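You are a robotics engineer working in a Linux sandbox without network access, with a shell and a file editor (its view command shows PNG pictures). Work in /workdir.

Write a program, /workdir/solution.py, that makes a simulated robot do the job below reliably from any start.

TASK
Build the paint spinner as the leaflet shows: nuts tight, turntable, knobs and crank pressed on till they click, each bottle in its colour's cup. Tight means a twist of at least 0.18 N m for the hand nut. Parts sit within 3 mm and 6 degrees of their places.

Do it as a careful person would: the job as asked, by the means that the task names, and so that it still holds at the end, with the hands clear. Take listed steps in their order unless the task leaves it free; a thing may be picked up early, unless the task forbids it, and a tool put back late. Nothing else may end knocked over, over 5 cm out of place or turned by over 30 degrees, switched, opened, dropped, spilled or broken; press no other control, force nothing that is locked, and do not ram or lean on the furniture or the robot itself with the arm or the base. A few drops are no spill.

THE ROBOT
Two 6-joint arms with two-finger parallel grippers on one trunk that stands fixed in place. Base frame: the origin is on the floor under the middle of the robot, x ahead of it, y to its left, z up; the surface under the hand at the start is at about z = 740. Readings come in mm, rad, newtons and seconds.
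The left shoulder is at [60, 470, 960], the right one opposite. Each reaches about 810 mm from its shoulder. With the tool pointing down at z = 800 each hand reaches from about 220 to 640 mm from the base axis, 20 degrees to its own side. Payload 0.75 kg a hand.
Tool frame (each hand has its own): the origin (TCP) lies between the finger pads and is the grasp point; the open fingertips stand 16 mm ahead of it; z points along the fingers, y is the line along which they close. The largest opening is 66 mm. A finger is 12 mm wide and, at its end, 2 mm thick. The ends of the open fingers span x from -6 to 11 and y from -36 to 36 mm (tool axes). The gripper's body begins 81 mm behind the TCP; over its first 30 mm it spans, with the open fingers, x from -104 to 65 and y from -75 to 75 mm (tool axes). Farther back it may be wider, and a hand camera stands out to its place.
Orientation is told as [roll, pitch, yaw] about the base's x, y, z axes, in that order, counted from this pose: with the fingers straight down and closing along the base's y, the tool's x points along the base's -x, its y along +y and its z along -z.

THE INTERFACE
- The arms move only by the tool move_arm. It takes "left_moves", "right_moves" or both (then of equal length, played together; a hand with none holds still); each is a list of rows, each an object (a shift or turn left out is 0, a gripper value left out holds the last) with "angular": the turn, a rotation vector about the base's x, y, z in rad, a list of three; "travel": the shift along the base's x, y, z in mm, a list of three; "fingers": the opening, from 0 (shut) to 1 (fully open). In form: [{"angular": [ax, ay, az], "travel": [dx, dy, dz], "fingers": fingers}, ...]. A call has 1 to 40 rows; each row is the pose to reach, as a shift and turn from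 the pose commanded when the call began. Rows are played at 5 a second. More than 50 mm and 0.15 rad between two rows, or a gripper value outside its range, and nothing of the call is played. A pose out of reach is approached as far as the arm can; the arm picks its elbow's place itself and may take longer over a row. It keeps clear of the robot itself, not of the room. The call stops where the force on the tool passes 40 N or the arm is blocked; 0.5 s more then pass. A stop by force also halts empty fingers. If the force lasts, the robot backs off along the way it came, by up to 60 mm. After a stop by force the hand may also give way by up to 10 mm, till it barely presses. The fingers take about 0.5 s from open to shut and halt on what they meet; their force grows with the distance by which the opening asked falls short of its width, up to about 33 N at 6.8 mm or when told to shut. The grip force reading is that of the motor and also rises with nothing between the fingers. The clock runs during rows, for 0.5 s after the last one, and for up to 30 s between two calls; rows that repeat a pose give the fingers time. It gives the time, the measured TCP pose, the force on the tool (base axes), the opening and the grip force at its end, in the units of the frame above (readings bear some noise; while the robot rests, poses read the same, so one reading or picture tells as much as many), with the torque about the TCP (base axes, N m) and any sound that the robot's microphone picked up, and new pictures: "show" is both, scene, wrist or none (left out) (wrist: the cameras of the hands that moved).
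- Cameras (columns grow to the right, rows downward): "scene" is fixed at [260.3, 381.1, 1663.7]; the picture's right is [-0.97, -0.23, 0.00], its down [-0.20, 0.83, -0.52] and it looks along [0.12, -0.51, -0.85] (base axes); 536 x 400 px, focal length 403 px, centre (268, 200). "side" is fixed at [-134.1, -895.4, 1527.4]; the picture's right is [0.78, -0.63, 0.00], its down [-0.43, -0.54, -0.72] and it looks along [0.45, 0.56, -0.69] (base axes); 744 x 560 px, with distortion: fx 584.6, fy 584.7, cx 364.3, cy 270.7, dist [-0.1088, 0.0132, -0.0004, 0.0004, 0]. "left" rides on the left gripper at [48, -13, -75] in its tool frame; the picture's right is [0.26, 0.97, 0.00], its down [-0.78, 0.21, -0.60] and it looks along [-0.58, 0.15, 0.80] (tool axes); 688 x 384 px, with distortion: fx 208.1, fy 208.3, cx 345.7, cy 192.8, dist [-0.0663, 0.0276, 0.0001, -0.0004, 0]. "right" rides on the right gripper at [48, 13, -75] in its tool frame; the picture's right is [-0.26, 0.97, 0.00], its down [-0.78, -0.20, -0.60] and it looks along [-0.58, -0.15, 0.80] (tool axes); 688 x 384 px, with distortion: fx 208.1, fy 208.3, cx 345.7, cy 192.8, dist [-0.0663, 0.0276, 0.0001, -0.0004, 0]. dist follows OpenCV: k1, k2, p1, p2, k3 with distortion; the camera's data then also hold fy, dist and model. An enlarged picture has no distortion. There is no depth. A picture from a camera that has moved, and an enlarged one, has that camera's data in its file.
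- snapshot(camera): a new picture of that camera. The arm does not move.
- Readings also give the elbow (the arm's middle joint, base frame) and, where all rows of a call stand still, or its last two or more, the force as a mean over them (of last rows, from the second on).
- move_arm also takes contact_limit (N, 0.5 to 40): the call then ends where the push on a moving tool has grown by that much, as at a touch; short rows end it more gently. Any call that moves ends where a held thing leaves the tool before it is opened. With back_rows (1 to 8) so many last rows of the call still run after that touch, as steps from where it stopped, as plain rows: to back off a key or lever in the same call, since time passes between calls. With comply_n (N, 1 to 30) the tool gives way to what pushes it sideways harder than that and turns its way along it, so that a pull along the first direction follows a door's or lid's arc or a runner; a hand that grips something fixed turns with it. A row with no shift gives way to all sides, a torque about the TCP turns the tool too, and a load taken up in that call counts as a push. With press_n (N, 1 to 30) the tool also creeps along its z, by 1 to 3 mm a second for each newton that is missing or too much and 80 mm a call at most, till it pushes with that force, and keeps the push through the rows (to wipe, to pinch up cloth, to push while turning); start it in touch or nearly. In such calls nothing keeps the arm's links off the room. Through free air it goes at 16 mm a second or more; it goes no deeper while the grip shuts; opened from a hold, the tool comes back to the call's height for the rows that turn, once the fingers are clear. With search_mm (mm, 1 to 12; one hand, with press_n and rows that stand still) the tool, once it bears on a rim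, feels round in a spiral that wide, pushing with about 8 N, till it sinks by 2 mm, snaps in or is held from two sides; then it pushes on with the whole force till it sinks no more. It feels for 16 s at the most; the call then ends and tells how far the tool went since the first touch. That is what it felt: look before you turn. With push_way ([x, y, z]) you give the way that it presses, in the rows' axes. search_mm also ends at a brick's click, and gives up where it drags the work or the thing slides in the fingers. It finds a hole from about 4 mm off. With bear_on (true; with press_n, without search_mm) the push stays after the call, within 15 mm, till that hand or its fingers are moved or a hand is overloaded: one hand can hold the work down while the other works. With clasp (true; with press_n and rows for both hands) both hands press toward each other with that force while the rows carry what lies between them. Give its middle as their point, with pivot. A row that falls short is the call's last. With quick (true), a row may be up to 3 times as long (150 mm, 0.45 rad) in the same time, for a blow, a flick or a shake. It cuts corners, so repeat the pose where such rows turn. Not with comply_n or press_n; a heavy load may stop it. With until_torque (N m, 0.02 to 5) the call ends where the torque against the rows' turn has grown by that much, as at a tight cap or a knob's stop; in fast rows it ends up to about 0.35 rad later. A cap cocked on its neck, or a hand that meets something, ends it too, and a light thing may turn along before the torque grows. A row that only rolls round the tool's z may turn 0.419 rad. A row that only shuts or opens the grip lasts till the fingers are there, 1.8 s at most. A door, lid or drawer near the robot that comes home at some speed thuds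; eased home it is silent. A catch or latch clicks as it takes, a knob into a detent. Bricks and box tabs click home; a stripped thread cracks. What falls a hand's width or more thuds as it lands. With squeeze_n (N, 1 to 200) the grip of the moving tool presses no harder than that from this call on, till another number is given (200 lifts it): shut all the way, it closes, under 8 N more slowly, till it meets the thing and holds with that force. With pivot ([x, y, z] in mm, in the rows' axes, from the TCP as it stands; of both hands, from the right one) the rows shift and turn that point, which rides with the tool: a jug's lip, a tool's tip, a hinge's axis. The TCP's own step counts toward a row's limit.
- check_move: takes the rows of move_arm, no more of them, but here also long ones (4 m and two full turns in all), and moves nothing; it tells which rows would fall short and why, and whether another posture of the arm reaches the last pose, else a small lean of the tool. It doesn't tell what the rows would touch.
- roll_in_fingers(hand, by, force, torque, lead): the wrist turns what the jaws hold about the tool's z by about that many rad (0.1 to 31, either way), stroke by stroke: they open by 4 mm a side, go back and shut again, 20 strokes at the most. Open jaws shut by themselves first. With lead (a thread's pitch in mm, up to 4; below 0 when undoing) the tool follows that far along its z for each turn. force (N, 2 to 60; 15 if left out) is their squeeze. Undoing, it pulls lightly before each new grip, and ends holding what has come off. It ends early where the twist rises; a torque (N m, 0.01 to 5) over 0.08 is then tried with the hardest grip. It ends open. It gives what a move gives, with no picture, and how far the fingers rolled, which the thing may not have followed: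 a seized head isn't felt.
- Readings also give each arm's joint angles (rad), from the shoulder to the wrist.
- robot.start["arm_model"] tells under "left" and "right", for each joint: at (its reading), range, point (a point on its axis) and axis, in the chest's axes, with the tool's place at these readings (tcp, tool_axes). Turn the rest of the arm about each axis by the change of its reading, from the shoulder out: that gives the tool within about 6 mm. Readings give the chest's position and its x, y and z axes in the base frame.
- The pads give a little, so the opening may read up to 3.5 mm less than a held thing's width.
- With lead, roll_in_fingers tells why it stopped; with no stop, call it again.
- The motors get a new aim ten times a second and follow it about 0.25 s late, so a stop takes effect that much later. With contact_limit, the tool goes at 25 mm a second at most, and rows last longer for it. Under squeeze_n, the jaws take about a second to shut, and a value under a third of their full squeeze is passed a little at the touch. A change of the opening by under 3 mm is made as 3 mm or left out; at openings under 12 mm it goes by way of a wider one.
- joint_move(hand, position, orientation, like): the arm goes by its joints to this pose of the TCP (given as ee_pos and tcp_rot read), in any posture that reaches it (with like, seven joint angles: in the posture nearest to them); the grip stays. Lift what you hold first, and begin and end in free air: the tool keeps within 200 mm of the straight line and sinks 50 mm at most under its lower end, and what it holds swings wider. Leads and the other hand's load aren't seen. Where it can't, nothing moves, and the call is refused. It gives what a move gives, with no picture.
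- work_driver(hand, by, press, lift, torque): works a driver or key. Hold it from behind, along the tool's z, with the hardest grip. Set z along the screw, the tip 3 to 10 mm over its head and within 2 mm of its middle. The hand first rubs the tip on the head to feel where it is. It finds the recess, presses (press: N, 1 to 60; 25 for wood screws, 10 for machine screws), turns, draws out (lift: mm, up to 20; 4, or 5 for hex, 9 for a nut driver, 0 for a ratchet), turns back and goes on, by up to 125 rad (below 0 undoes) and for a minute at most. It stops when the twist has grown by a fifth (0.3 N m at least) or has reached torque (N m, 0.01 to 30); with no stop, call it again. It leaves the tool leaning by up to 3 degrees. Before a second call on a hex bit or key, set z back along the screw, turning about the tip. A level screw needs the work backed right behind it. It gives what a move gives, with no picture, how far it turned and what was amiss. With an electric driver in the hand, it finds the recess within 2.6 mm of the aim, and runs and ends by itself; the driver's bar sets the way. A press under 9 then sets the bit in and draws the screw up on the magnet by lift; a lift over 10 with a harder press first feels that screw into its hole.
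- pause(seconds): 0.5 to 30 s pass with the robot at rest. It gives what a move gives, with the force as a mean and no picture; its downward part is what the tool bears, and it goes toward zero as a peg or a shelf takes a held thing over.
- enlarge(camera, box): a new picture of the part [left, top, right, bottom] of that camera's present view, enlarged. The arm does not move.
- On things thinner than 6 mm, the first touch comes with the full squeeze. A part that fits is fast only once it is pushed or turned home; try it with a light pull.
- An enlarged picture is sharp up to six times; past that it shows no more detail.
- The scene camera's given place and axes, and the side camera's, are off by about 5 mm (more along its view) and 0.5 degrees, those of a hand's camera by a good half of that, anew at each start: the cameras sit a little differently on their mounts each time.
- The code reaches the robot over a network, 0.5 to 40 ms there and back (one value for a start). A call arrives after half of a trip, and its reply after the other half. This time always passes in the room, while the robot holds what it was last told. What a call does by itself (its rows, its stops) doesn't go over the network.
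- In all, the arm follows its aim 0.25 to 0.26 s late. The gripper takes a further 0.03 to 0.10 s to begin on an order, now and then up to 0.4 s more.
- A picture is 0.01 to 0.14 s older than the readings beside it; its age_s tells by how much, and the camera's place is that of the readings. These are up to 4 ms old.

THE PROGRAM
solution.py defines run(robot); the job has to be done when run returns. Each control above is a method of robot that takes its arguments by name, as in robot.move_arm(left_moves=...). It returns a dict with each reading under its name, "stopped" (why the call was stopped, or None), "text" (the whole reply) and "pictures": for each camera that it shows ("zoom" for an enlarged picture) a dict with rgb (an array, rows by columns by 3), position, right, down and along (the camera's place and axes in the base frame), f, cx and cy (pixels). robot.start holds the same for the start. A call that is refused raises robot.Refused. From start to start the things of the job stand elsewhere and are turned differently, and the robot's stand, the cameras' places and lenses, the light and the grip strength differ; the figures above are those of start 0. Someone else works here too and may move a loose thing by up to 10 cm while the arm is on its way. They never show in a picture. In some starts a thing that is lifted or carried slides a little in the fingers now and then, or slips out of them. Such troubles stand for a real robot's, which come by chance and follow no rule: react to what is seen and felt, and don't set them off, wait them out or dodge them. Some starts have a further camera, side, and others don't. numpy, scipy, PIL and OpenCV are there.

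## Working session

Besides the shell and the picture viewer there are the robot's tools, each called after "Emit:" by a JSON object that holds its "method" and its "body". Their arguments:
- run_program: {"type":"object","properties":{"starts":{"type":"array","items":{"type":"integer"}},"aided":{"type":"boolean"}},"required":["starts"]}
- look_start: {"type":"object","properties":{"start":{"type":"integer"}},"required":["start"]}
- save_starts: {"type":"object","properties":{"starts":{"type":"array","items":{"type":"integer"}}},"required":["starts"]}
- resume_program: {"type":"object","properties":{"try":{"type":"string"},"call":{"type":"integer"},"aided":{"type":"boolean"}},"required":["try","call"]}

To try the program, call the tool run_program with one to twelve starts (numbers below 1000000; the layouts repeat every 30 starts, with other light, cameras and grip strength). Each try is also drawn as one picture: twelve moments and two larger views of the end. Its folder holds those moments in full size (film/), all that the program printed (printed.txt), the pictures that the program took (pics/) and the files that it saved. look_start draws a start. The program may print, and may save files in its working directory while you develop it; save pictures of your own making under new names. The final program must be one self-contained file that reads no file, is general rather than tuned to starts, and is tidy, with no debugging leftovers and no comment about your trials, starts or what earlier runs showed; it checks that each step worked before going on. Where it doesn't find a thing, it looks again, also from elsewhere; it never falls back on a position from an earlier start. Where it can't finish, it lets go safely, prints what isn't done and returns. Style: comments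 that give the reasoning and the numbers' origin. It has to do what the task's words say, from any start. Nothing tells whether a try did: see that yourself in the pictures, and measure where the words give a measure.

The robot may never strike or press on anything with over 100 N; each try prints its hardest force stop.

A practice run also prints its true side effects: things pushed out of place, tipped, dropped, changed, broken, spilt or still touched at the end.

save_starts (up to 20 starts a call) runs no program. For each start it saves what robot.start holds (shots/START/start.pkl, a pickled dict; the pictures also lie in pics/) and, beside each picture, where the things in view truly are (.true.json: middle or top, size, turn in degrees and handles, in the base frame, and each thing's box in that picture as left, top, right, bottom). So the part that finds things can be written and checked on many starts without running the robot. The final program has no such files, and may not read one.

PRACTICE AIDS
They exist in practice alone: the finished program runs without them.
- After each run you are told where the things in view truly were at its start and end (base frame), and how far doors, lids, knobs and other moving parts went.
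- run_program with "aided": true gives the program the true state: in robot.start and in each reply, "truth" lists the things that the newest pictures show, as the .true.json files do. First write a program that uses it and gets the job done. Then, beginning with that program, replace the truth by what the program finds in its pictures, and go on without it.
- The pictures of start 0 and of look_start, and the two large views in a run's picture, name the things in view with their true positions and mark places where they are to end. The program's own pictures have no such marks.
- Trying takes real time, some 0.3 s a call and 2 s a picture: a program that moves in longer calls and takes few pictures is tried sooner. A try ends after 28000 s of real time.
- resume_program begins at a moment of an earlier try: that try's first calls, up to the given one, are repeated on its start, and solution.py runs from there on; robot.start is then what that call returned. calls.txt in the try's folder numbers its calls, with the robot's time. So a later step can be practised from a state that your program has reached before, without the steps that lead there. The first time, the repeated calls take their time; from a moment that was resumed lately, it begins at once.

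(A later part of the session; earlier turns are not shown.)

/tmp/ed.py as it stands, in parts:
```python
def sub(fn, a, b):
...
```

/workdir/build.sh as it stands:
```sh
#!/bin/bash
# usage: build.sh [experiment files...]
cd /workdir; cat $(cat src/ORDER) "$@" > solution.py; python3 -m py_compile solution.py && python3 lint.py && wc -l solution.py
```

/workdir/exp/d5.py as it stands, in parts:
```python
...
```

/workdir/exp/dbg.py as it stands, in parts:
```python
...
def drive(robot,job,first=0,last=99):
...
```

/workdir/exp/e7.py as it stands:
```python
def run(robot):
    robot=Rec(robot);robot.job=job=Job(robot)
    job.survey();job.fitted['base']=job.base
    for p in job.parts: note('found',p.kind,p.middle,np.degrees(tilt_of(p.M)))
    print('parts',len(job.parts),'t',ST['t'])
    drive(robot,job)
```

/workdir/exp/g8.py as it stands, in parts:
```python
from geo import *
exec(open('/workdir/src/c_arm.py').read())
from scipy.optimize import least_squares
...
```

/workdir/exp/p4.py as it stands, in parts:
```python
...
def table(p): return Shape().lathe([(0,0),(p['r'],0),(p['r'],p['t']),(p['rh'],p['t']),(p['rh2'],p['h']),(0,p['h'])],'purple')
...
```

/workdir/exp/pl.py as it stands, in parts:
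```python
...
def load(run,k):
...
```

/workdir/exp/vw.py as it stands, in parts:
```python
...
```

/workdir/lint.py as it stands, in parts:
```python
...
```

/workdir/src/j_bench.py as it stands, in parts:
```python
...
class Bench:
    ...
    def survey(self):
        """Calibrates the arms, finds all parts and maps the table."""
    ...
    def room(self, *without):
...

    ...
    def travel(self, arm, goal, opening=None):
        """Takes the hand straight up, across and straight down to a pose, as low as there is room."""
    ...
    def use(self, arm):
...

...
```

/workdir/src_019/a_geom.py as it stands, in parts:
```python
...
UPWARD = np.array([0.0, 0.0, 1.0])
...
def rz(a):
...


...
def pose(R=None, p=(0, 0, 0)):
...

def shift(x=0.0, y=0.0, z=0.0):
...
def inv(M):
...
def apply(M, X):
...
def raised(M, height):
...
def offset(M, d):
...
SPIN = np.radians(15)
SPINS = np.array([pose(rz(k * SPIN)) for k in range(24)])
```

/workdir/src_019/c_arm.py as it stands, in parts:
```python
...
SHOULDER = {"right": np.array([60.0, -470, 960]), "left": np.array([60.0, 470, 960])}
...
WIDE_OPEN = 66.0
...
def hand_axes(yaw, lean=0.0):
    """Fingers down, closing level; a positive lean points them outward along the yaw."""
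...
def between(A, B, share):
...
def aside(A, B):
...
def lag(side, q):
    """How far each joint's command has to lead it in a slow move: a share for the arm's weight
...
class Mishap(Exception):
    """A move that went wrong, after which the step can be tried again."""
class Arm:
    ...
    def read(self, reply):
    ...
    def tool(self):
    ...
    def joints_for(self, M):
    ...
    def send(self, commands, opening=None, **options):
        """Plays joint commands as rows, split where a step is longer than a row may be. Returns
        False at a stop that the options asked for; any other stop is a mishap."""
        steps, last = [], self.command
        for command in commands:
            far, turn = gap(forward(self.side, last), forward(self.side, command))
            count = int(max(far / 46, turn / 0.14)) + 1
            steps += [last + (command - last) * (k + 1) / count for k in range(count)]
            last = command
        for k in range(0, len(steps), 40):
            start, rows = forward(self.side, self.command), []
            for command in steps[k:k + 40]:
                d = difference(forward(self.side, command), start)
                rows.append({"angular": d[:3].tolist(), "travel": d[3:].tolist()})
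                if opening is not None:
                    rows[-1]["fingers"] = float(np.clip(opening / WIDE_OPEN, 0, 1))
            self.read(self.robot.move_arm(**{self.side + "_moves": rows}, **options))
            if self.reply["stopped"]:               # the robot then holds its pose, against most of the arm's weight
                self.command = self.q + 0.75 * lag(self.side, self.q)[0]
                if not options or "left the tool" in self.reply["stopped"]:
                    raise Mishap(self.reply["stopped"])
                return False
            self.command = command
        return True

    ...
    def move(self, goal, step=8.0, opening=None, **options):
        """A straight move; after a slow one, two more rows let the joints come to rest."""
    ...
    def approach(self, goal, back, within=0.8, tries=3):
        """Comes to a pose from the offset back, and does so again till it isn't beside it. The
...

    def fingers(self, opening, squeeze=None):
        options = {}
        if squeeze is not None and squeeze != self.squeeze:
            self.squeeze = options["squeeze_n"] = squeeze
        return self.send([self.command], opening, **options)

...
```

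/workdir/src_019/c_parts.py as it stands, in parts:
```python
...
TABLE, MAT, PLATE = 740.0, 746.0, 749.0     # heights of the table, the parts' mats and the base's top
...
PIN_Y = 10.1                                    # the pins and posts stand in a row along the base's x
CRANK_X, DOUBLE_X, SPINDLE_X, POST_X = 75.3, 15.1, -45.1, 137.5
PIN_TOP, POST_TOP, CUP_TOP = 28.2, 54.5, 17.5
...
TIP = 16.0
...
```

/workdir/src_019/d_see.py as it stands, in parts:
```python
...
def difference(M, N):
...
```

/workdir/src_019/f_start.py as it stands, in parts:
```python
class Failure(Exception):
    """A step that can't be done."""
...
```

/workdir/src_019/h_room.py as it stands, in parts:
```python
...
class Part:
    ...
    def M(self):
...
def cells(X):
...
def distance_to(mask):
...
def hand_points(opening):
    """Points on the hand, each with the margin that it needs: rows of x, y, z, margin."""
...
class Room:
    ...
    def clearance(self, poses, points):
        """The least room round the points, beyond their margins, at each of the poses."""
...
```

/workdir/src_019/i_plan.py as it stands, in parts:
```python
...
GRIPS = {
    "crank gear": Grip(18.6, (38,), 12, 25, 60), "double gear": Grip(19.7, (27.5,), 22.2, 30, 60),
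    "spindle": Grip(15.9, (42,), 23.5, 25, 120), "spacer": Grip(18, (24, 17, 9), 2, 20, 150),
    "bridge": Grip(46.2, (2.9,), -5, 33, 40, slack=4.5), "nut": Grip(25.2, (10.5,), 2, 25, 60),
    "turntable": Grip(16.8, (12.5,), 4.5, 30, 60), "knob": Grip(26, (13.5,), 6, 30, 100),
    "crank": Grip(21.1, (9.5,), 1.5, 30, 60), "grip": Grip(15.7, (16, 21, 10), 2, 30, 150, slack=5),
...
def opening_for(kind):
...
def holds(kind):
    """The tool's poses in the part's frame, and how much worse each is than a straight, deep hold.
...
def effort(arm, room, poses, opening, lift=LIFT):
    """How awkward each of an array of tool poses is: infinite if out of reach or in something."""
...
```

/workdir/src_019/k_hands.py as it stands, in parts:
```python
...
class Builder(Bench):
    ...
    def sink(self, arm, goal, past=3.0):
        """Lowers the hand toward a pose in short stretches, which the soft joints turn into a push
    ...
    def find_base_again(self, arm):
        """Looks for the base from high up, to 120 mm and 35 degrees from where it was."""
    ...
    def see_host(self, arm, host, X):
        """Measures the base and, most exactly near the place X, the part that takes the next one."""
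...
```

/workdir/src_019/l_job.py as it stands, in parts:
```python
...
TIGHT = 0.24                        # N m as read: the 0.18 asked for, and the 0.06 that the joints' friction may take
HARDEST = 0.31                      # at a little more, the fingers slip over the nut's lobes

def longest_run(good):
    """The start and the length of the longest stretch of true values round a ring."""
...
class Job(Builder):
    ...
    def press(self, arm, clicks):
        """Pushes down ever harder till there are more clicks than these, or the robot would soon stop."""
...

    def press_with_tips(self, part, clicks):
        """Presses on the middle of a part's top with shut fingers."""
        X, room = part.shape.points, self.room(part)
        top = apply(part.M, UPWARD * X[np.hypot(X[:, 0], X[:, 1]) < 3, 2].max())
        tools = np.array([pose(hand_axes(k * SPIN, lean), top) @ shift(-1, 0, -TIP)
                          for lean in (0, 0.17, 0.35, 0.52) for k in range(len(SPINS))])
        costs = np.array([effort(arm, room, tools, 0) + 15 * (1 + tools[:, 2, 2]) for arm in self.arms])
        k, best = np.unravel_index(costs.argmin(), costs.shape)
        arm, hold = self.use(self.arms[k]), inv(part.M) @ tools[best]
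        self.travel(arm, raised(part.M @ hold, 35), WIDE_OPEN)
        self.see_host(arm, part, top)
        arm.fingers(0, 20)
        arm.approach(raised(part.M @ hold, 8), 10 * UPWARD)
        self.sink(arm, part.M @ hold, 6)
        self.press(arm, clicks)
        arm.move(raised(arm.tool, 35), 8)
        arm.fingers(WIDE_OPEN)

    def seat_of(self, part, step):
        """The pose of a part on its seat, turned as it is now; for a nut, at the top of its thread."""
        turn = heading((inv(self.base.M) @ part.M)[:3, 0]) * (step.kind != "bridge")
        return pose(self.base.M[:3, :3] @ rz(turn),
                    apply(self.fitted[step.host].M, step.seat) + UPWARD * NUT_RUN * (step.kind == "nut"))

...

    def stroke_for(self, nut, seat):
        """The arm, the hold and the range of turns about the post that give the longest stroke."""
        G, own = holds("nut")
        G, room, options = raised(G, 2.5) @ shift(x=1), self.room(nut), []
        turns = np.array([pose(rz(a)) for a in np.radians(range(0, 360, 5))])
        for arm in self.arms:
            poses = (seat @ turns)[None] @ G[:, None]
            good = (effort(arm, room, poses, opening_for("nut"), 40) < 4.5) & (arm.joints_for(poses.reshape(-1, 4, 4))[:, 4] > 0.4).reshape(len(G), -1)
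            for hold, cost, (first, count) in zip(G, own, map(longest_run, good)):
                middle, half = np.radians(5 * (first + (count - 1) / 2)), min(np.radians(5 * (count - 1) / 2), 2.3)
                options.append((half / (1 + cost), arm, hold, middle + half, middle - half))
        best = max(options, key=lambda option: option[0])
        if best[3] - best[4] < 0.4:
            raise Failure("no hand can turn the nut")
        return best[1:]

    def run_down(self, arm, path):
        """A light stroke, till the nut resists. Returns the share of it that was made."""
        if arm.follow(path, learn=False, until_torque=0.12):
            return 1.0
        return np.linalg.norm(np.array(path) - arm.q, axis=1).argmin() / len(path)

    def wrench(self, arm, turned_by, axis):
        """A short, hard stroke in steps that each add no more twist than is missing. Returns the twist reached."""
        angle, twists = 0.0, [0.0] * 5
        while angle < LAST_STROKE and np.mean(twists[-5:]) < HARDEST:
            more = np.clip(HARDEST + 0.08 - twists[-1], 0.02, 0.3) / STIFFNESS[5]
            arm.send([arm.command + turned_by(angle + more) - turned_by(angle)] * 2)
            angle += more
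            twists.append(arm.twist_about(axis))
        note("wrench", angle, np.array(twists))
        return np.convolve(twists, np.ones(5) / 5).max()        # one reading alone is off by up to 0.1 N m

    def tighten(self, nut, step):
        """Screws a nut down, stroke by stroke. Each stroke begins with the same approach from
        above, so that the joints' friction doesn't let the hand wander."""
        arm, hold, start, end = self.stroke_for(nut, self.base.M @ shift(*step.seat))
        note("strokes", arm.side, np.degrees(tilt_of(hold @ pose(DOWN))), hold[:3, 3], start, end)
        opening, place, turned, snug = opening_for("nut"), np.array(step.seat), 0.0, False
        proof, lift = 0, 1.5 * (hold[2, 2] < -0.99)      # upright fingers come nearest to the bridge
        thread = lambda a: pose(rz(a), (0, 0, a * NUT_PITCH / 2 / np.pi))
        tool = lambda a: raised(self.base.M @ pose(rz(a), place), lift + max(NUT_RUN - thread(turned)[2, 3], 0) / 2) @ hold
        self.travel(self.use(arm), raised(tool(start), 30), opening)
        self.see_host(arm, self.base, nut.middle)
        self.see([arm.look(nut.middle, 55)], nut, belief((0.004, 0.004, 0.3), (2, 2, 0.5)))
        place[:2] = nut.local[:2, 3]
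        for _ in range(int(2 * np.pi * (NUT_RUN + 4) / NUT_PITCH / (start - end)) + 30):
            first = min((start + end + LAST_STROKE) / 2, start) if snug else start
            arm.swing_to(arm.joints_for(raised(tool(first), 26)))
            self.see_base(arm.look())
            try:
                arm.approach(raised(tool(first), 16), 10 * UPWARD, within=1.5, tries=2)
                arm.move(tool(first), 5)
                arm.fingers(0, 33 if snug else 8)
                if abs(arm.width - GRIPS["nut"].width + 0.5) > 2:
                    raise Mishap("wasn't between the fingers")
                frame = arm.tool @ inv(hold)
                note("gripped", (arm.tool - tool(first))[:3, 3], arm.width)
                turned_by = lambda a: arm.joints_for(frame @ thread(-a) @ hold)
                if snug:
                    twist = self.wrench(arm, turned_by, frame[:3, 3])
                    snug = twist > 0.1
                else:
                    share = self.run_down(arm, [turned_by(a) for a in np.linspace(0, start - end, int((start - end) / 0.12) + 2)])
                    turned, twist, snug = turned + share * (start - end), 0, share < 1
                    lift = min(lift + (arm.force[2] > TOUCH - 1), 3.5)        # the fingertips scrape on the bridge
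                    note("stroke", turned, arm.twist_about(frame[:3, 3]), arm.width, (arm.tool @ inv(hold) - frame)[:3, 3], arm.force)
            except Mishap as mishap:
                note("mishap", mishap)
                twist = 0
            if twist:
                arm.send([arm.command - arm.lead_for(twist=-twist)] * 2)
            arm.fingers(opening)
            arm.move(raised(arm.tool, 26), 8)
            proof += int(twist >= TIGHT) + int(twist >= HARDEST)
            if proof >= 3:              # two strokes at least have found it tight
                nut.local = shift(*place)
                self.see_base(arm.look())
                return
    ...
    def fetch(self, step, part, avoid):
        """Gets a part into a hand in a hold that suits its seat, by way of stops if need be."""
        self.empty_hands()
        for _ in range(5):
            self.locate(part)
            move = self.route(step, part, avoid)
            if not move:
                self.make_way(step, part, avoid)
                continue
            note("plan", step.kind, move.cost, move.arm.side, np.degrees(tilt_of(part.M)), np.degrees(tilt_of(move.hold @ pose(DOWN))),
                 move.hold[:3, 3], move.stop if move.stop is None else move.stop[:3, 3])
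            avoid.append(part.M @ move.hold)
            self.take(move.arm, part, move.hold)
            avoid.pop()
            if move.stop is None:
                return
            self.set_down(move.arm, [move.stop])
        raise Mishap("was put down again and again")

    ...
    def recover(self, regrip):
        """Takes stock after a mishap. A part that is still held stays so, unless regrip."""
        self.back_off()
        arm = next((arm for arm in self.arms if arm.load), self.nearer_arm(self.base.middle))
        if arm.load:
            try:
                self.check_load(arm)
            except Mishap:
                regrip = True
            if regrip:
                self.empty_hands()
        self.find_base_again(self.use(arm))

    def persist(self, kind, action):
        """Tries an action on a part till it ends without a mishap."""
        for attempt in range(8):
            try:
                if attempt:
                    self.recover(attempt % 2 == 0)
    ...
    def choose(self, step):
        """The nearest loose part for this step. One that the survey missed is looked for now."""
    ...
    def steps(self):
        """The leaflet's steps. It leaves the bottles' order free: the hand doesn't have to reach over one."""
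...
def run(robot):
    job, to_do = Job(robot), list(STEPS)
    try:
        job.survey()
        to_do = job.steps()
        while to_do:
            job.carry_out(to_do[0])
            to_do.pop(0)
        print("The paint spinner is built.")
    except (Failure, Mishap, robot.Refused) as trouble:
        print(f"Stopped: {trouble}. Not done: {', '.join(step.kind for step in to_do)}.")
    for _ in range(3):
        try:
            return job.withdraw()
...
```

```bash
cd /workdir && cat > exp/d11.py <<'EOF'
exec(open('/workdir/exp/vw.py').read())
done=set()
for run in sorted(glob.glob('/workdir/runs/01[6-9]_start*'),reverse=True):
    run=run.split('/')[-1];lay=int(run.split('start')[1])%30
    if lay in done or not os.path.exists(f'/workdir/runs/{run}/ck_7.pkl'): continue
    done.add(lay)
    for ck in (6,7):
        job=load(run,ck);st=job.steps();step=st[ck];nut=job.choose(step);seat=job.base.M@shift(*step.seat)
        G, own = holds("nut");G, room = raised(G, 2.5) @ shift(x=1), job.room(nut)
        turns = np.array([pose(rz(a)) for a in np.radians(range(0, 360, 5))]);poses = (seat @ turns)[None] @ G[:, None]
        old=[];new=[]
        for arm in job.arms:
            e=effort(arm, room, poses, opening_for("nut"), 40);q=arm.joints_for(poses.reshape(-1,4,4)).reshape(len(G),-1,6)
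            for k in range(len(G)):
                lean=round(np.degrees(np.arctan2(G[k,0,2],-G[k,2,2])))
                for which,g in ((old,(e[k]<4.5)&(q[k,:,4]>.4)),(new,(e[k]<4.5)&(q[k,:,4]>.4)&(q[k,:,1]<1.15)),(new,(e[k]<2.5)&(q[k,:,4]>.4)&(q[k,:,1]<1.15))):
                    f,c=longest_run(g)
                    if not c: continue
                    idx=(f+np.arange(c))%72;half=min(np.radians(5*(c-1)/2),2.3);me=e[k,idx].mean()
                    which.append((half/(1+own[k]+(me/2 if which is new else 0)),arm.side[0],lean,round(np.degrees(2*half)),'%.1f'%me,'q2 %.2f'%q[k,idx,2].min(),'q1 %.2f'%q[k,idx,1].max()))
        print(lay,ck,'reach %.0f'%min(np.linalg.norm((seat[:3,3]-s)[:2]) for s in SHOULDER.values()),*max(old)[1:],' | ',*(max(new)[1:] if new else []),flush=True)
EOF
python3 exp/d11.py | sort -k4 -n
```

```text
11 7 reach 254 r 0 264 0.2 q2 2.45 q1 0.08  |  r 0 264 0.1 q2 2.45 q1 0.08
17 6 reach 254 r 0 264 0.3 q2 2.45 q1 0.08  |  r 0 264 0.3 q2 2.45 q1 0.08
15 7 reach 284 r 0 264 0.2 q2 2.35 q1 0.14  |  r 0 264 0.1 q2 2.35 q1 0.14
1 7 reach 331 r 0 264 0.2 q2 2.16 q1 0.26  |  r 0 264 0.2 q2 2.16 q1 0.26
26 7 reach 335 r 0 264 0.2 q2 2.15 q1 0.27  |  r 0 264 0.1 q2 2.15 q1 0.27
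8 6 reach 336 r 0 264 0.2 q2 2.15 q1 0.27  |  r 0 264 0.1 q2 2.15 q1 0.27
28 6 reach 401 r 0 264 0.2 q2 1.87 q1 0.43  |  r 0 264 0.1 q2 1.87 q1 0.43
12 7 reach 404 r 0 264 0.2 q2 1.87 q1 0.43  |  r 0 264 0.2 q2 1.87 q1 0.43
5 7 reach 414 r 0 264 0.2 q2 1.83 q1 0.45  |  r 0 264 0.1 q2 1.83 q1 0.45
9 7 reach 420 r 0 264 0.2 q2 1.80 q1 0.47  |  r 0 264 0.2 q2 1.80 q1 0.47
16 7 reach 434 r 0 264 0.2 q2 1.72 q1 0.51  |  r 0 264 0.1 q2 1.72 q1 0.51
3 6 reach 441 r 0 264 0.2 q2 1.70 q1 0.53  |  r 0 264 0.2 q2 1.70 q1 0.53
2 6 reach 446 r 0 264 0.2 q2 1.67 q1 0.54  |  r 0 264 0.1 q2 1.67 q1 0.54
27 6 reach 446 r 0 264 0.2 q2 1.67 q1 0.54  |  r 0 264 0.1 q2 1.67 q1 0.54
4 7 reach 446 r 0 264 0.2 q2 1.67 q1 0.54  |  r 0 264 0.1 q2 1.67 q1 0.54
10 7 reach 455 r 0 264 0.2 q2 1.62 q1 0.57  |  r 0 264 0.2 q2 1.62 q1 0.57
18 6 reach 460 r 0 264 0.2 q2 1.60 q1 0.58  |  r 0 264 0.1 q2 1.60 q1 0.58
14 7 reach 461 r 0 264 0.2 q2 1.59 q1 0.58  |  r 0 264 0.1 q2 1.59 q1 0.58
25 7 reach 465 r 0 264 0.2 q2 1.58 q1 0.58  |  r 0 264 0.1 q2 1.58 q1 0.58
24 7 reach 468 r 0 264 0.2 q2 1.56 q1 0.60  |  r 0 264 0.2 q2 1.56 q1 0.60
7 7 reach 469 r 0 264 0.2 q2 1.55 q1 0.60  |  r 0 264 0.1 q2 1.55 q1 0.60
6 6 reach 477 r 0 264 0.2 q2 1.51 q1 0.63  |  r 0 264 0.1 q2 1.51 q1 0.63
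11 6 reach 486 r 20 210 0.2 q2 1.09 q1 0.86  |  r 20 210 0.2 q2 1.09 q1 0.86
17 7 reach 496 r -20 60 0.6 q2 1.49 q1 0.66  |  r -20 60 0.6 q2 1.49 q1 0.66
21 7 reach 509 r 0 264 0.2 q2 1.34 q1 0.72  |  r 0 264 0.1 q2 1.34 q1 0.72
1 6 reach 516 r -10 80 0.5 q2 1.25 q1 0.76  |  r -10 80 0.5 q2 1.25 q1 0.76
29 7 reach 522 r 0 264 0.2 q2 1.25 q1 0.76  |  r 0 264 0.2 q2 1.25 q1 0.76
13 7 reach 523 r 0 264 0.2 q2 1.24 q1 0.76  |  r 0 264 0.1 q2 1.24 q1 0.76
16 6 reach 528 r 0 264 0.2 q2 1.20 q1 0.79  |  r 0 264 0.1 q2 1.20 q1 0.79
22 7 reach 532 r 0 264 0.2 q2 1.18 q1 0.79  |  r 0 264 0.2 q2 1.18 q1 0.79
19 7 reach 536 r 0 264 0.2 q2 1.15 q1 0.81  |  r 0 264 0.1 q2 1.15 q1 0.81
5 6 reach 542 r 0 264 0.2 q2 1.10 q1 0.84  |  r 0 264 0.2 q2 1.10 q1 0.84
12 6 reach 553 r 0 264 0.2 q2 1.03 q1 0.88  |  r 0 264 0.1 q2 1.03 q1 0.88
15 6 reach 553 r 20 195 0.2 q2 0.84 q1 0.99  |  r 20 195 0.2 q2 0.84 q1 0.99
24 6 reach 557 r 0 264 0.2 q2 1.00 q1 0.89  |  r 0 264 0.2 q2 1.00 q1 0.89
27 7 reach 564 l 0 264 0.2 q2 0.91 q1 0.94  |  l 0 264 0.1 q2 0.91 q1 0.94
20 7 reach 565 r 0 264 0.2 q2 0.91 q1 0.94  |  r 0 264 0.2 q2 0.91 q1 0.94
23 6 reach 574 r 0 264 0.2 q2 0.84 q1 0.97  |  r 0 264 0.1 q2 0.84 q1 0.97
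9 6 reach 576 r 0 264 0.2 q2 0.81 q1 0.98  |  r 0 264 0.1 q2 0.81 q1 0.98
13 6 reach 581 l 0 264 0.3 q2 0.74 q1 1.03  |  l 0 264 0.2 q2 0.74 q1 1.03
8 7 reach 584 r 30 135 0.3 q2 0.63 q1 1.12  |  r 30 135 0.3 q2 0.63 q1 1.12
19 6 reach 590 l 0 264 2.4 q2 0.61 q1 1.09  |  l 10 170 0.2 q2 0.64 q1 1.08
22 6 reach 591 l 0 264 2.4 q2 0.61 q1 1.09  |  l 10 170 0.2 q2 0.64 q1 1.08
26 6 reach 593 r 20 170 0.1 q2 0.64 q1 1.09  |  r 20 170 0.1 q2 0.64 q1 1.09
7 6 reach 593 r 0 264 3.5 q2 0.58 q1 1.11  |  r 10 170 0.2 q2 0.61 q1 1.09
4 6 reach 597 r 10 170 0.5 q2 0.56 q1 1.11  |  r 10 160 0.3 q2 0.61 q1 1.09
29 6 reach 599 l 10 155 0.4 q2 0.58 q1 1.11  |  l 10 145 0.2 q2 0.63 q1 1.09
25 6 reach 602 r 10 145 0.4 q2 0.59 q1 1.10  |  r 10 140 0.3 q2 0.61 q1 1.09
28 7 reach 602 r 20 155 0.2 q2 0.62 q1 1.10  |  r 20 155 0.2 q2 0.62 q1 1.10
21 6 reach 612 l 10 115 0.6 q2 0.56 q1 1.12  |  l 20 140 0.2 q2 0.62 q1 1.11
20 6 reach 615 l 20 135 0.2 q2 0.61 q1 1.11  |  l 20 135 0.2 q2 0.61 q1 1.11
10 6 reach 621 r 20 125 0.2 q2 0.62 q1 1.10  |  r 20 125 0.2 q2 0.62 q1 1.10
14 6 reach 640 r 20 95 0.5 q2 0.55 q1 1.14  |  r 30 115 0.1 q2 0.60 q1 1.13
2 7 reach 641 r 30 120 0.3 q2 0.58 q1 1.15  |  r 30 120 0.3 q2 0.58 q1 1.15
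18 7 reach 689 r 40 80 0.5 q2 0.60 q1 1.17  |  r 40 75 0.4 q2 0.65 q1 1.15
3 7 reach 692 r 40 75 0.4 q2 0.61 q1 1.17  |  r 40 70 0.3 q2 0.66 q1 1.14
6 7 reach 699 r 40 70 0.6 q2 0.56 q1 1.19  |  r 40 65 0.4 q2 0.65 q1 1.15
23 7 reach 717 r 40 50 1.0 q2 0.56 q1 1.19  |  r 40 40 0.5 q2 0.65 q1 1.15
```

```bash
cd /workdir && grep -h "out of reach" runs/01[6-9]_start*/log.txt | grep -v "^#" | cut -c1-700 | head -3; grep -c "out of reach" runs/01[6-9]_start*/log.txt | grep -v ":0"; python3 - <<'EOF'
import re,glob,numpy as np,pickle,collections
G=[]
for f in glob.glob('/workdir/runs/019_start*/log.txt'):
    if 'start78' in f: continue
    for l in open(f):
        m=re.search(r'gripped \[(.*)\] (\S+)',l)
        if m: G.append(list(map(float,m[1].split())))
G=np.array(G);d=np.linalg.norm(G,axis=1);print(len(d),np.percentile(d,[50,90,95,99]),(d>5).sum(),G.mean(0),G.std(0))
C=collections.Counter()
for f in glob.glob('/workdir/runs/01[789]_start*/log.pkl'):
    for n,k,o in pickle.load(open(f,'rb')):
        if n=='move_arm':
            for l in o['text'].split('\n'):
                if l.strip() and not l.startswith(('t:','left_','right_','chest','left joints','right joints')): C[re.sub(r'[-\d.]+','N',l)[:260]]+=1
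for k,v in C.most_common(25): print(v,k)
EOF
```

```text
<run_path>.Failure: the grip: is out of reach
1255 2119s r travel<park r14 [-63.9 -28.2 223.4] p[ 472.6 -235.6 1068.7] F[8. 3. 3.] M[ 0.   -0.11 -0.03] w41.9 g0   right hand out of reach, approached as far as the arm can: row 14 (row 14: joint 5 at its end (1 is at the shoulder); short by 8.0 mm and 0.0 rad)
<run_path>.Failure: the nut: is out of reach
runs/016_start32/log.txt:10
runs/016_start36/log.txt:9
runs/016_start39/log.txt:9
runs/016_start50/log.txt:10
runs/016_start51/log.txt:12
runs/016_start53/log.txt:9
runs/016_start58/log.txt:1
runs/017_start34/log.txt:1
runs/017_start40/log.txt:9
runs/017_start43/log.txt:1
runs/017_start46/log.txt:1
runs/018_start56/log.txt:1
runs/018_start62/log.txt:1
runs/018_start66/log.txt:24
runs/018_start83/log.txt:9
runs/019_start126/log.txt:1
runs/019_start67/log.txt:22
runs/019_start71/log.txt:2
runs/019_start74/log.txt:2
runs/019_start78/log.txt:37
runs/019_start82/log.txt:1
runs/019_start88/log.txt:2
runs/019_start92/log.txt:1
365 [2.34358699 5.2632497  6.0232404  9.80681716] 47 [ 0.13178082 -0.04153425 -1.08024658] [0.88466005 1.30843349 2.78348962]
601 stops so far: N, the hardest at N N
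181 the right tool went since the first touch: [N, N, N]
168 stopped in row N (right hand): it sank and bears again, or is held from two sides; the commanded pose is now the measured one
128 heard: snap
80 stopped in row N (right hand): the torque grew by the amount asked; the commanded pose is now the measured one
69 right hand out of reach, approached as far as the arm can: row N (row N: joint N at its end (N is at the shoulder); short by N mm and N rad)
20 stopped in row N (left hand): the torque grew by the amount asked; the commanded pose is now the measured one
17 the left tool went since the first touch: [N, N, N]
15 stopped in row N (right hand): the held thing left the tool; the commanded pose is now the measured one
14 stopped in row N (left hand): it sank and bears again, or is held from two sides; the commanded pose is now the measured one
6 left hand out of reach, approached as far as the arm can: row N (row N: joint N at its end (N is at the shoulder); short by N mm and N rad)
3 right hand out of reach, approached as far as the arm can: row N (row N: the arm is stretched; short by N mm and N rad)
1 stopped in row N (left hand): the held thing left the tool; the commanded pose is now the measured one
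1 stopped in row N (left hand): the force on the tool passed its limit at N N (the readings are from after the stop); the commanded pose is now the measured one
1 left hand out of reach, approached as far as the arm can: row N (row N: the arm is stretched; short by N mm and N rad)
1 right hand out of reach, approached as far as the arm can: row N (row N: the arm can't take that pose from this posture; short by N mm and N rad)
```

```bash
cd /workdir && grep "hand out of reach" runs/01[7-9]_start*/log.txt | sed -E 's/runs\/(01._start[0-9]+)\/log.txt:([0-9]+) [0-9]+s (.) (\S+) (r[0-9]+) .*approached as far as the arm can:/\1 \2 \3 \4 \5/' | sed 's/(1 is at the shoulder)//' | cut -c1-170 | awk '{c[$1]++; if (c[$1]<=4) print}' | head -40; python3 exp/d5.py 019_start67 440 450 | cut -c1-200
```

```text
017_start34 859 l travel<look_from_above r12 row 12 (row 12: joint 6 at its end ; short by 16.0 mm and 0.0 rad)
017_start43 955 l travel<park r16 row 11 (row 11: joint 5 at its end ; short by 9.0 mm and 0.0 rad)
017_start46 820 r travel<look_from_above r12 row 7 (row 7: joint 5 at its end ; short by 11.0 mm and 0.0 rad)
018_start56 1018 r swing_to<travel r24 row 20 (row 20: joint 5 at its end ; short by 8.0 mm and 0.087 rad)
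018_start62 1885 r travel<park r14 row 13 (row 13: joint 5 at its end ; short by 15.0 mm and 0.0 rad)
018_start66 791 l swing_to<travel r14 row 12 (row 12: joint 5 at its end ; short by 6.0 mm and 0.052 rad)
018_start66 799 l travel<look_from_above r12 row 12 (row 12: joint 5 at its end ; short by 19.0 mm and 0.0 rad)
018_start66 1202 r swing_to<travel r11 row 9 (row 9: joint 5 at its end ; short by 6.0 mm and 0.035 rad)
018_start66 1209 r travel<look_from_above r14 row 14 (row 14: joint 5 at its end ; short by 20.0 mm and 0.0 rad)
018_start83 326 r sink<work_in r11 row 3 (row 3: joint 2 at its end ; short by 3.0 mm and 0.0 rad)
019_start126 541 l travel<park r16 row 16 (row 16: joint 5 at its end ; short by 8.0 mm and 0.0 rad)
019_start67 444 r swing_to<tighten r40 row 17 (row 17: joint 2 at its end ; short by 2.0 mm and 0.052 rad)
019_start67 447 r approach<tighten r40 row 20 (row 20: joint 6 at its end ; short by 1.0 mm and 0.07 rad)
019_start67 448 r approach<tighten r40 row 38 (row 38: the arm is stretched; short by 10.0 mm and 0.017 rad)
019_start67 449 r approach<tighten r8 row 7 (row 7: the arm is stretched; short by 3.0 mm and 0.035 rad)
019_start74 1093 r fingers<let_go r1 row 1 (row 1: the arm can't take that pose from this posture; short by 0.0 mm and 0.052 rad)
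019_start74 1149 l swing_to<travel r12 row 9 (row 9: joint 5 at its end ; short by 17.0 mm and 0.07 rad)
019_start78 1085 r tighten<<lambda> r6 row 4 (row 4: joint 2 at its end ; short by 4.0 mm and 0.0 rad)
019_start78 1104 r tighten<<lambda> r7 row 1 (row 1: joint 2 at its end ; short by 5.0 mm and 0.017 rad)
019_start78 1112 r approach<tighten r2 row 1 (row 1: joint 2 at its end ; short by 9.0 mm and 0.035 rad)
019_start78 1113 r approach<tighten r9 row 6 (row 6: joint 2 at its end ; short by 4.0 mm and 0.0 rad)
019_start82 438 l travel<park r12 row 12 (row 12: the arm is stretched; short by 8.0 mm and 0.0 rad)
019_start88 238 r travel<look_from_above r14 row 13 (row 13: joint 5 at its end ; short by 20.0 mm and 0.0 rad)
019_start88 1175 r travel<park r14 row 11 (row 11: joint 5 at its end ; short by 13.0 mm and 0.0 rad)
019_start92 1320 r travel<park r13 row 13 (row 13: joint 5 at its end ; short by 16.0 mm and 0.0 rad)
440 fingers 1 [0. 0. 0.] [0. 0. 0.] [485.  -50.9 818.3] [  809  1141   471   -69  1532 -2281] [-4. -5.  1.] right joints allow a turn about the tool's z of: [5.236, -0.698]
441 run_down 40 [0.4 0.4 0.5] [-5.1  3.5 96.1] [482.1 -46.6 807.3] [ 811 1188  413  -51 1554 2309] [10. 12.  2.] right joints allow a turn about the tool's z of: [0.698, -5.236]
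442 fingers 1 [0. 0. 0.] [0. 0. 0.] [481.8 -49.8 807.5] [ 808 1188  413  -52 1567 2312] [ 1.  1. -0.] right joints allow a turn about the tool's z of: [0.698, -5.236]
443 tighten 6 [-1.5 -1.6 39.4] [ 0.4 -0.4 -0.3] [479.3 -52.5 829.2] [ 808 1164  389  -54 1626 2316] [ 1.  1. -2.] right joints allow a turn about the tool's z of: [0.698, -5.236]
444 swing_to 40 [3.3 3.  9.2] [  7.7  -3.6 -98. ] [479.9 -52.4 835.5] [ 808 1201  294  -53 1688  488] [ 1.  3. -2.] right hand out of reach, approached as far as the arm can: row 17 (row 17: joint
445 swing_to 2 [-0.1 -0.1  0.3] [-0.2  0.   2.4] [480.2 -51.5 841.6] [ 808 1200  276  -51 1700  446] [ 3.  2. -1.] right joints allow a turn about the tool's z of: [2.618, -3.491]
447 approach 40 [ -7.8  -6.  -23.4] [   4.2   -2.  -108.5] [477.3 -56.7 839.7] [ 806 1036  608  -55 1501 3056] [ 4.  4. -2.] right hand out of reach, approached as far as the arm can: row 20 (row 20: 
448 approach 40 [ 8.3  4.3 23.8] [-2.9  1.2 90.2] [482.1 -53.5 858.2] [ 784 1193  236    6 1738 1556] [ 1.  2. -1.] right hand out of reach, approached as far as the arm can: row 38 (row 38: the a
449 approach 8 [ 0.4  0.  -0.4] [-1.1  0.2 18.1] [482.6 -54.7 866.4] [ 782 1174  246    6 1742 1317] [ 0.  1. -0.] right hand out of reach, approached as far as the arm can: row 7 (row 7: the arm
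450 approach 40 [-1.1  2.1 -7.6] [  1.2   0.  -30. ] [479.6 -56.3 841.2] [ 783 1111  456    7 1607 1832] [-1. -0. -2.] right joints allow a turn about the tool's z of: [1.222, -4.887]
```

```bash
cd /workdir && cat > /tmp/h.py <<'EOF'
exec(open('/workdir/exp/ed.py').read())
# K: out-of-reach resync
sub('c_arm.py','''        False at a stop that the options asked for; any other stop is a mishap."""''','''        False at a joint's end or at a stop that the options asked for; any other stop is a mishap."""''')
sub('c_arm.py','''            if self.reply["stopped"]:               # the robot then holds its pose, against most of the arm's weight
                self.command = self.q + 0.75 * lag(self.side, self.q)[0]
                if not options or "left the tool" in self.reply["stopped"]:
                    raise Mishap(self.reply["stopped"])
                return False
''','''            stop = self.reply["stopped"]
            if stop or "out of reach" in self.reply["text"]:
                self.command = self.q + 0.75 * lag(self.side, self.q)[0]    # the robot holds most of the arm's weight
                if stop and (not options or "left the tool" in stop):
                    raise Mishap(stop)
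                return False
''')
sub('c_arm.py','''    def fingers(self, opening, squeeze=None):''','''    def ease(self):
        """Takes the lead against friction back: while the wrist turns, the other joints would creep up to it."""
        self.send([self.q + lag(self.side, self.q)[0]])

    def fingers(self, opening, squeeze=None):''')
# J, K: strokes
between('l_job.py','    def stroke_for(','    def run_down(','''    def stroke_for(self, nut, seat):
        """The arm, the hold and the range of turns about the post that give a long and easy stroke."""
        G, own = holds("nut")
        G, room, options = raised(G, 2.5) @ shift(x=1), self.room(nut), []
        poses = np.array([seat @ pose(rz(a)) for a in np.radians(range(0, 360, 5))])[None] @ G[:, None]
        for arm in self.arms:
            q = arm.joints_for(poses.reshape(-1, 4, 4)).reshape(len(G), -1, 6)
            steady = (q[..., 1] < 1.15) & (q[..., 4] > 0.4)         # well off the shoulder's end and a straight wrist
            efforts = np.where(steady, effort(arm, room, poses, opening_for("nut"), 40), np.inf)
            for (hold, cost, ring), most in product(zip(G, own, efforts), (2.5, 4.5)):
                first, count = longest_run(ring < most)
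                if count > 5:
                    middle, half = np.radians(5 * (first + (count - 1) / 2)), min(np.radians(5 * (count - 1) / 2), 2.3)
                    worth = half / (1 + cost + np.roll(ring, -first)[:count].mean() / 2)
                    options.append((worth, arm, hold, middle + half, middle - half))
        if not options:
            raise Failure("no hand can turn the nut")
        return max(options, key=lambda option: option[0])[1:]

    def grip_nut(self, arm, goal, squeeze):
        """Shuts the fingers on a nut on its post. They come by the same approach from above each
        time, so that the joints' friction doesn't let the hand wander."""
        for _ in range(3):
            arm.approach(raised(goal, 16), 10 * UPWARD, within=1.5, tries=2)
            arm.move(goal, 5)
            if max(aside(arm.tool, goal), (arm.tool - goal)[2, 3]) < 4:
                break
        arm.ease()
        arm.fingers(0, squeeze)
        if abs(arm.width - GRIPS["nut"].width + 0.5) > 2:
            raise Mishap("wasn't between the fingers")

''')
sub('l_job.py','''        """Screws a nut down, stroke by stroke. Each stroke begins with the same approach from
        above, so that the joints' friction doesn't let the hand wander."""''','''        """Screws a nut down in long, light strokes till it is snug, then in short, hard ones."""''')
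sub('l_job.py','''                arm.approach(raised(tool(first), 16), 10 * UPWARD, within=1.5, tries=2)
                arm.move(tool(first), 5)
                arm.fingers(0, 33 if snug else 8)
                if abs(arm.width - GRIPS["nut"].width + 0.5) > 2:
                    raise Mishap("wasn't between the fingers")
                frame =''','''                self.grip_nut(arm, tool(first), 33 if snug else 8)
                frame =''')
sub('l_job.py','''                note("mishap", mishap)
                twist = 0
''','''                note("mishap", mishap)
                twist, start = 0, start - 0.05 * (start - end > 0.7)        # farther from the end of the arm's range
''')
# H
sub('l_job.py','''            avoid.pop()
            if move.stop is None:
                return
''','''            if move.stop is None:       # should the part have to be fetched again, this hold didn't suit its seat
                return
            avoid.pop()
''')
sub('l_job.py','''        self.find_base_again(self.use(arm))

    def persist''','''        try:
            self.find_base_again(self.use(arm))
        except Mishap:
            if not arm.load:            # a large load can hide the base
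                raise

    def persist''')
# I
between('l_job.py','    def press_with_tips(','    def seat_of(','''    def hover_over(self, part, X, depth, opening):
        """Takes the handier hand to above the place X on a part and measures that part. Returns the
        arm, and the tool's pose in which X lies so far ahead of the TCP."""
        room, tools = self.room(part), np.array([pose(hand_axes(k * SPIN, lean), X) @ shift(-1, 0, -depth)
                                                 for lean in (0, 0.17, 0.35, 0.52) for k in range(len(SPINS))])
        costs = np.array([effort(arm, room, tools, opening) + 15 * (1 + tools[:, 2, 2]) for arm in self.arms])
        k, best = np.unravel_index(costs.argmin(), costs.shape)
        arm, hold = self.use(self.arms[k]), inv(part.M) @ tools[best]
        self.travel(arm, raised(part.M @ hold, 35), WIDE_OPEN)
        self.see_host(arm, part, X)
        arm.fingers(opening, 20)
        return arm, part.M @ hold

    def press_with_tips(self, part, clicks):
        """Presses on the middle of a part's top with shut fingers."""
        X = part.shape.points
        arm, goal = self.hover_over(part, apply(part.M, UPWARD * X[np.hypot(X[:, 0], X[:, 1]) < 3, 2].max()), TIP, 0)
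        arm.approach(raised(goal, 8), 10 * UPWARD)
        self.sink(arm, goal, 6)
        self.press(arm, clicks)
        arm.move(raised(arm.tool, 35), 8)
        arm.fingers(WIDE_OPEN)

    def slide_base(self, place):
        """Draws the bare base to a place, by its middle pin."""
        if np.linalg.norm(place - self.base.middle) < 8:
            return
        arm, goal = self.hover_over(self.base, apply(self.base.M, (DOUBLE_X, PIN_Y, PIN_TOP - 8)), 6, 24)
        arm.approach(raised(goal, 24), 10 * UPWARD, within=1.5, tries=2)
        arm.move(goal, 5)
        arm.fingers(0)
        if abs(arm.width - 5) > 3:
            raise Mishap("wasn't between the fingers")
        arm.move(offset(arm.tool, (place - self.base.middle) * (1, 1, 0)), 4)
        arm.fingers(24)
        arm.move(raised(arm.tool, 35), 8)
        self.find_base_again(arm)

    def draw_base_near(self):
        """Where a post is nearly out of reach, slides the base a little nearer over bare table."""
        posts, points = apply(self.base.M, [(x, PIN_Y, 0) for x in (-POST_X, POST_X)]), self.base.points
        reach = lambda way: max(min(np.linalg.norm((X + way - shoulder)[:2]) for shoulder in SHOULDER.values()) for X in posts)
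        bare = distance_to(self.room(self.base).heights > TABLE) > 8
        ways = [way for way in np.r_[SPINS[:, :3, 0], SPINS[:, :3, 0] / 2] * BASE_SHIFT if bare[cells(points + way)].all()]
        if reach(0) > EASY_REACH and ways:
            place = self.base.middle + min(ways + [0], key=reach)
            note("draw base", reach(0), reach(place - self.base.middle), place - self.base.middle)
            self.persist("base", lambda: self.slide_base(place))

''')
sub('l_job.py','''HARDEST = 0.31 ''','''EASY_REACH = 660.0                  # from a shoulder to a post: farther off, a nut gets under 90 degrees a stroke
BASE_SHIFT = 32.0                   # leaves room, within the 50 mm allowed, for the base to wander during the work
HARDEST = 0.31 ''')
sub('l_job.py','''        job.survey()
''','''        job.survey()
        job.draw_base_near()
''')
s=open('/workdir/src/l_job.py').read()
i=s.index('EASY_REACH = ');j=s.index('HARDEST = 0.31');k=s.index('\n',j)+1
open('/workdir/src/l_job.py','w').write(s[:i]+s[j:k]+s[i:j]+s[k:])
s=open('/workdir/exp/e7.py').read()
open('/workdir/exp/e7.py','w').write(s.replace("    drive(robot,job)","    try: job.draw_base_near()\n    except Exception: note(traceback.format_exc());print('draw failed')\n    drive(robot,job)"))
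EOF
python3 /tmp/h.py && ./build.sh exp/dbg.py exp/e7.py && sed -n 1,22p src/l_job.py && cat > exp/d12.py <<'EOF'
exec(open('/workdir/exp/vw.py').read())
note=print
for run in ('019_start143','019_start113','019_start126','019_start78','019_start63','018_start66','018_start83','016_start48','016_start33','019_start92','019_start74'):
    job=load(run,0);print(run,job.base.M[:3,3])
    def persist(kind,action):
        place=action.__closure__[0].cell_contents
        X=apply(job.base.M, (DOUBLE_X, PIN_Y, PIN_TOP - 8))
        room, tools = job.room(job.base), np.array([pose(hand_axes(k * SPIN, lean), X) @ shift(-1, 0, -6) for lean in (0, 0.17, 0.35, 0.52) for k in range(len(SPINS))])
        costs = np.array([effort(arm, room, tools, 24) + 15 * (1 + tools[:, 2, 2]) for arm in job.arms]);k, best = np.unravel_index(costs.argmin(), costs.shape)
        print('   ',k,best//24,best%24,costs.min(),job.room().clearance(tools[best][None],hand_points(24)),job.room().clearance(raised(tools[best],35)[None],hand_points(66)),job.arms[k].joints_for(tools[best]))
    job.persist=persist;job.draw_base_near()
EOF
python3 exp/d12.py
```

```text
2581 solution.py


# ---------------------------------------------------------------------------------------------
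# The job.
# ---------------------------------------------------------------------------------------------

CLICKS = ("turntable", "knob", "crank", "grip")
PECKED = ("grip", "bottle")         # a search that rubs would turn the crank, or tip a lightly held bottle
SEATED = 3.5                        # heights are known to about 2 mm, and no part can stick under 6 mm
SLID_OFF = 9.5                      # a hand that has strayed farther has left even the widest pin
ON_TEETH = 13.0                     # a gear that stands on another's teeth is 6 to 10 mm above its seat
NUT_RUN, NUT_PITCH = 7.0, 1.0       # a nut drops on to its thread so far above its seat
LAST_STROKE = 0.4                   # rad: so little that the base, should it turn along, stays in place
TIGHT = 0.24                        # N m as read: the 0.18 asked for, and the 0.06 that the joints' friction may take
HARDEST = 0.31                      # at a little more, the fingers slip over the nut's lobes
EASY_REACH = 660.0                  # from a shoulder to a post: farther off, a nut gets under 90 degrees a stroke
BASE_SHIFT = 32.0                   # leaves room, within the 50 mm allowed, for the base to wander during the work


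def longest_run(good):
    """The start and the length of the longest stretch of true values round a ring."""
    edges = np.flatnonzero(np.diff(np.r_[0, good, good, 0]))
019_start143 [569.78 -97.42 749.  ]
draw base 724.7299364803769 692.7603536993245 [-27.71 -16.     0.  ]
    0 2 2 0.9112449002878806 [5.] [52.75] [0.62 1.07 0.81 0.02 0.9  0.12]
019_start113 [569.59 -98.52 749.  ]
draw base 723.9186632849473 691.9511626423174 [-27.71 -16.     0.  ]
    0 2 2 0.9098203514405294 [6.1] [52.75] [0.62 1.06 0.82 0.02 0.9  0.11]
019_start126 [ 538.93 -145.77  749.  ]
draw base 701.2866594151219 669.2984604264979 [-27.71 -16.     0.  ]
    0 1 2 0.2168482878621989 [6.15] [52.75] [ 0.61  0.98  0.95 -0.06  1.01  0.07]
019_start78 [ 519.32 -141.96  749.  ]
draw base 690.0216572841072 658.0221473275634 [-27.71 -16.     0.  ]
    0 0 22 0.15465738463236306 [5.95] [52.75] [0.61 1.08 0.74 0.04 1.27 1.05]
019_start63 [ 558.23 -211.47  749.  ]
draw base 693.8081018924615 661.99643195859 [-27.71 -16.     0.  ]
    0 0 2 0.019023796566454566 [6.15] [52.75] [ 0.49  1.06  0.78 -0.01  1.29 -0.03]
018_start66 [ 538.2 -144.2  749. ]
draw base 701.4362719650425 669.4459002448143 [-27.71 -16.     0.  ]
    0 1 2 0.21689280181435516 [5.] [52.75] [ 0.61  0.99  0.95 -0.07  1.01  0.07]
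018_start83 [569.46 -98.52 749.  ]
draw base 723.8118728174159 691.8442218285505 [-27.71 -16.     0.  ]
    0 2 2 0.9097822368634286 [4.85] [52.75] [0.62 1.06 0.82 0.02 0.9  0.11]
016_start48 [ 519.2  -141.94  749.  ]
draw base 689.8577704156747 657.8582331270791 [-27.71 -16.     0.  ]
    0 0 22 0.15606286597797617 [5.95] [52.75] [0.61 1.08 0.74 0.04 1.27 1.05]
016_start33 [ 557.74 -211.02  749.  ]
draw base 693.5624096817262 661.7473270845442 [-27.71 -16.     0.  ]
    0 0 2 0.01648501785716537 [6.25] [52.75] [ 0.49  1.06  0.79 -0.01  1.29 -0.03]
019_start92 [ 478.92 -146.2   749.  ]
019_start74 [ 504.51 -175.49  749.  ]
```

```bash
cd /workdir && cat > exp/d13.py <<'EOF'
exec(open('/workdir/exp/vw.py').read())
out=[]
for run in sorted(glob.glob('/workdir/runs/01[7-9]_start*')):
    run=run.split('/')[-1]
    if not os.path.exists(f'/workdir/runs/{run}/ck_16.pkl'): continue
    a,b=load(run,0).base.M,load(run,16).base.M;d=difference(b,a)
    out.append('%s(%d): %.0f %.0f %.0f°'%(run[-3:].lstrip('t'),int(run.split('start')[1])%30,d[3],d[4],np.degrees(d[2])))
print(' | '.join(out))
EOF
python3 exp/d13.py
```

```text
31(1): 1 -0 0° | 34(4): -3 -1 1° | 35(5): 0 -1 -0° | 38(8): 5 4 2° | 40(10): -0 -0 -0° | 42(12): -0 -2 -1° | 43(13): -1 -0 -0° | 45(15): -0 -0 -0° | 46(16): 1 -1 -0° | 47(17): -1 -1 -0° | 49(19): -9 3 3° | 54(24): 1 -0 -0° | 55(25): -3 -1 1° | 56(26): -0 -1 0° | 57(27): 1 1 -0° | 59(29): 0 -1 0° | 62(2): -3 -0 -0° | 66(6): -1 1 -0° | 69(9): -1 -1 0° | 70(10): -0 -1 -0° | 80(20): -1 -0 -0° | 81(21): -0 -1 -0° | 126(6): -1 0 0° | 63(3): -1 0 0° | 67(7): 1 1 -1° | 71(11): -7 -10 -4° | 74(14): -0 -0 0° | 78(18): 0 3 1° | 82(22): -8 5 2° | 88(28): -2 -1 0° | 92(2): -1 -1 0° | 96(6): -2 1 -0°
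```

```bash
cd /workdir; ./build.sh exp/dbg.py exp/e7.py; df -h /workdir | tail -1; du -sh runs
```

```text
2581 solution.py
/dev/vda        252G  8.1G   74G  10% /
6.6G	runs
```

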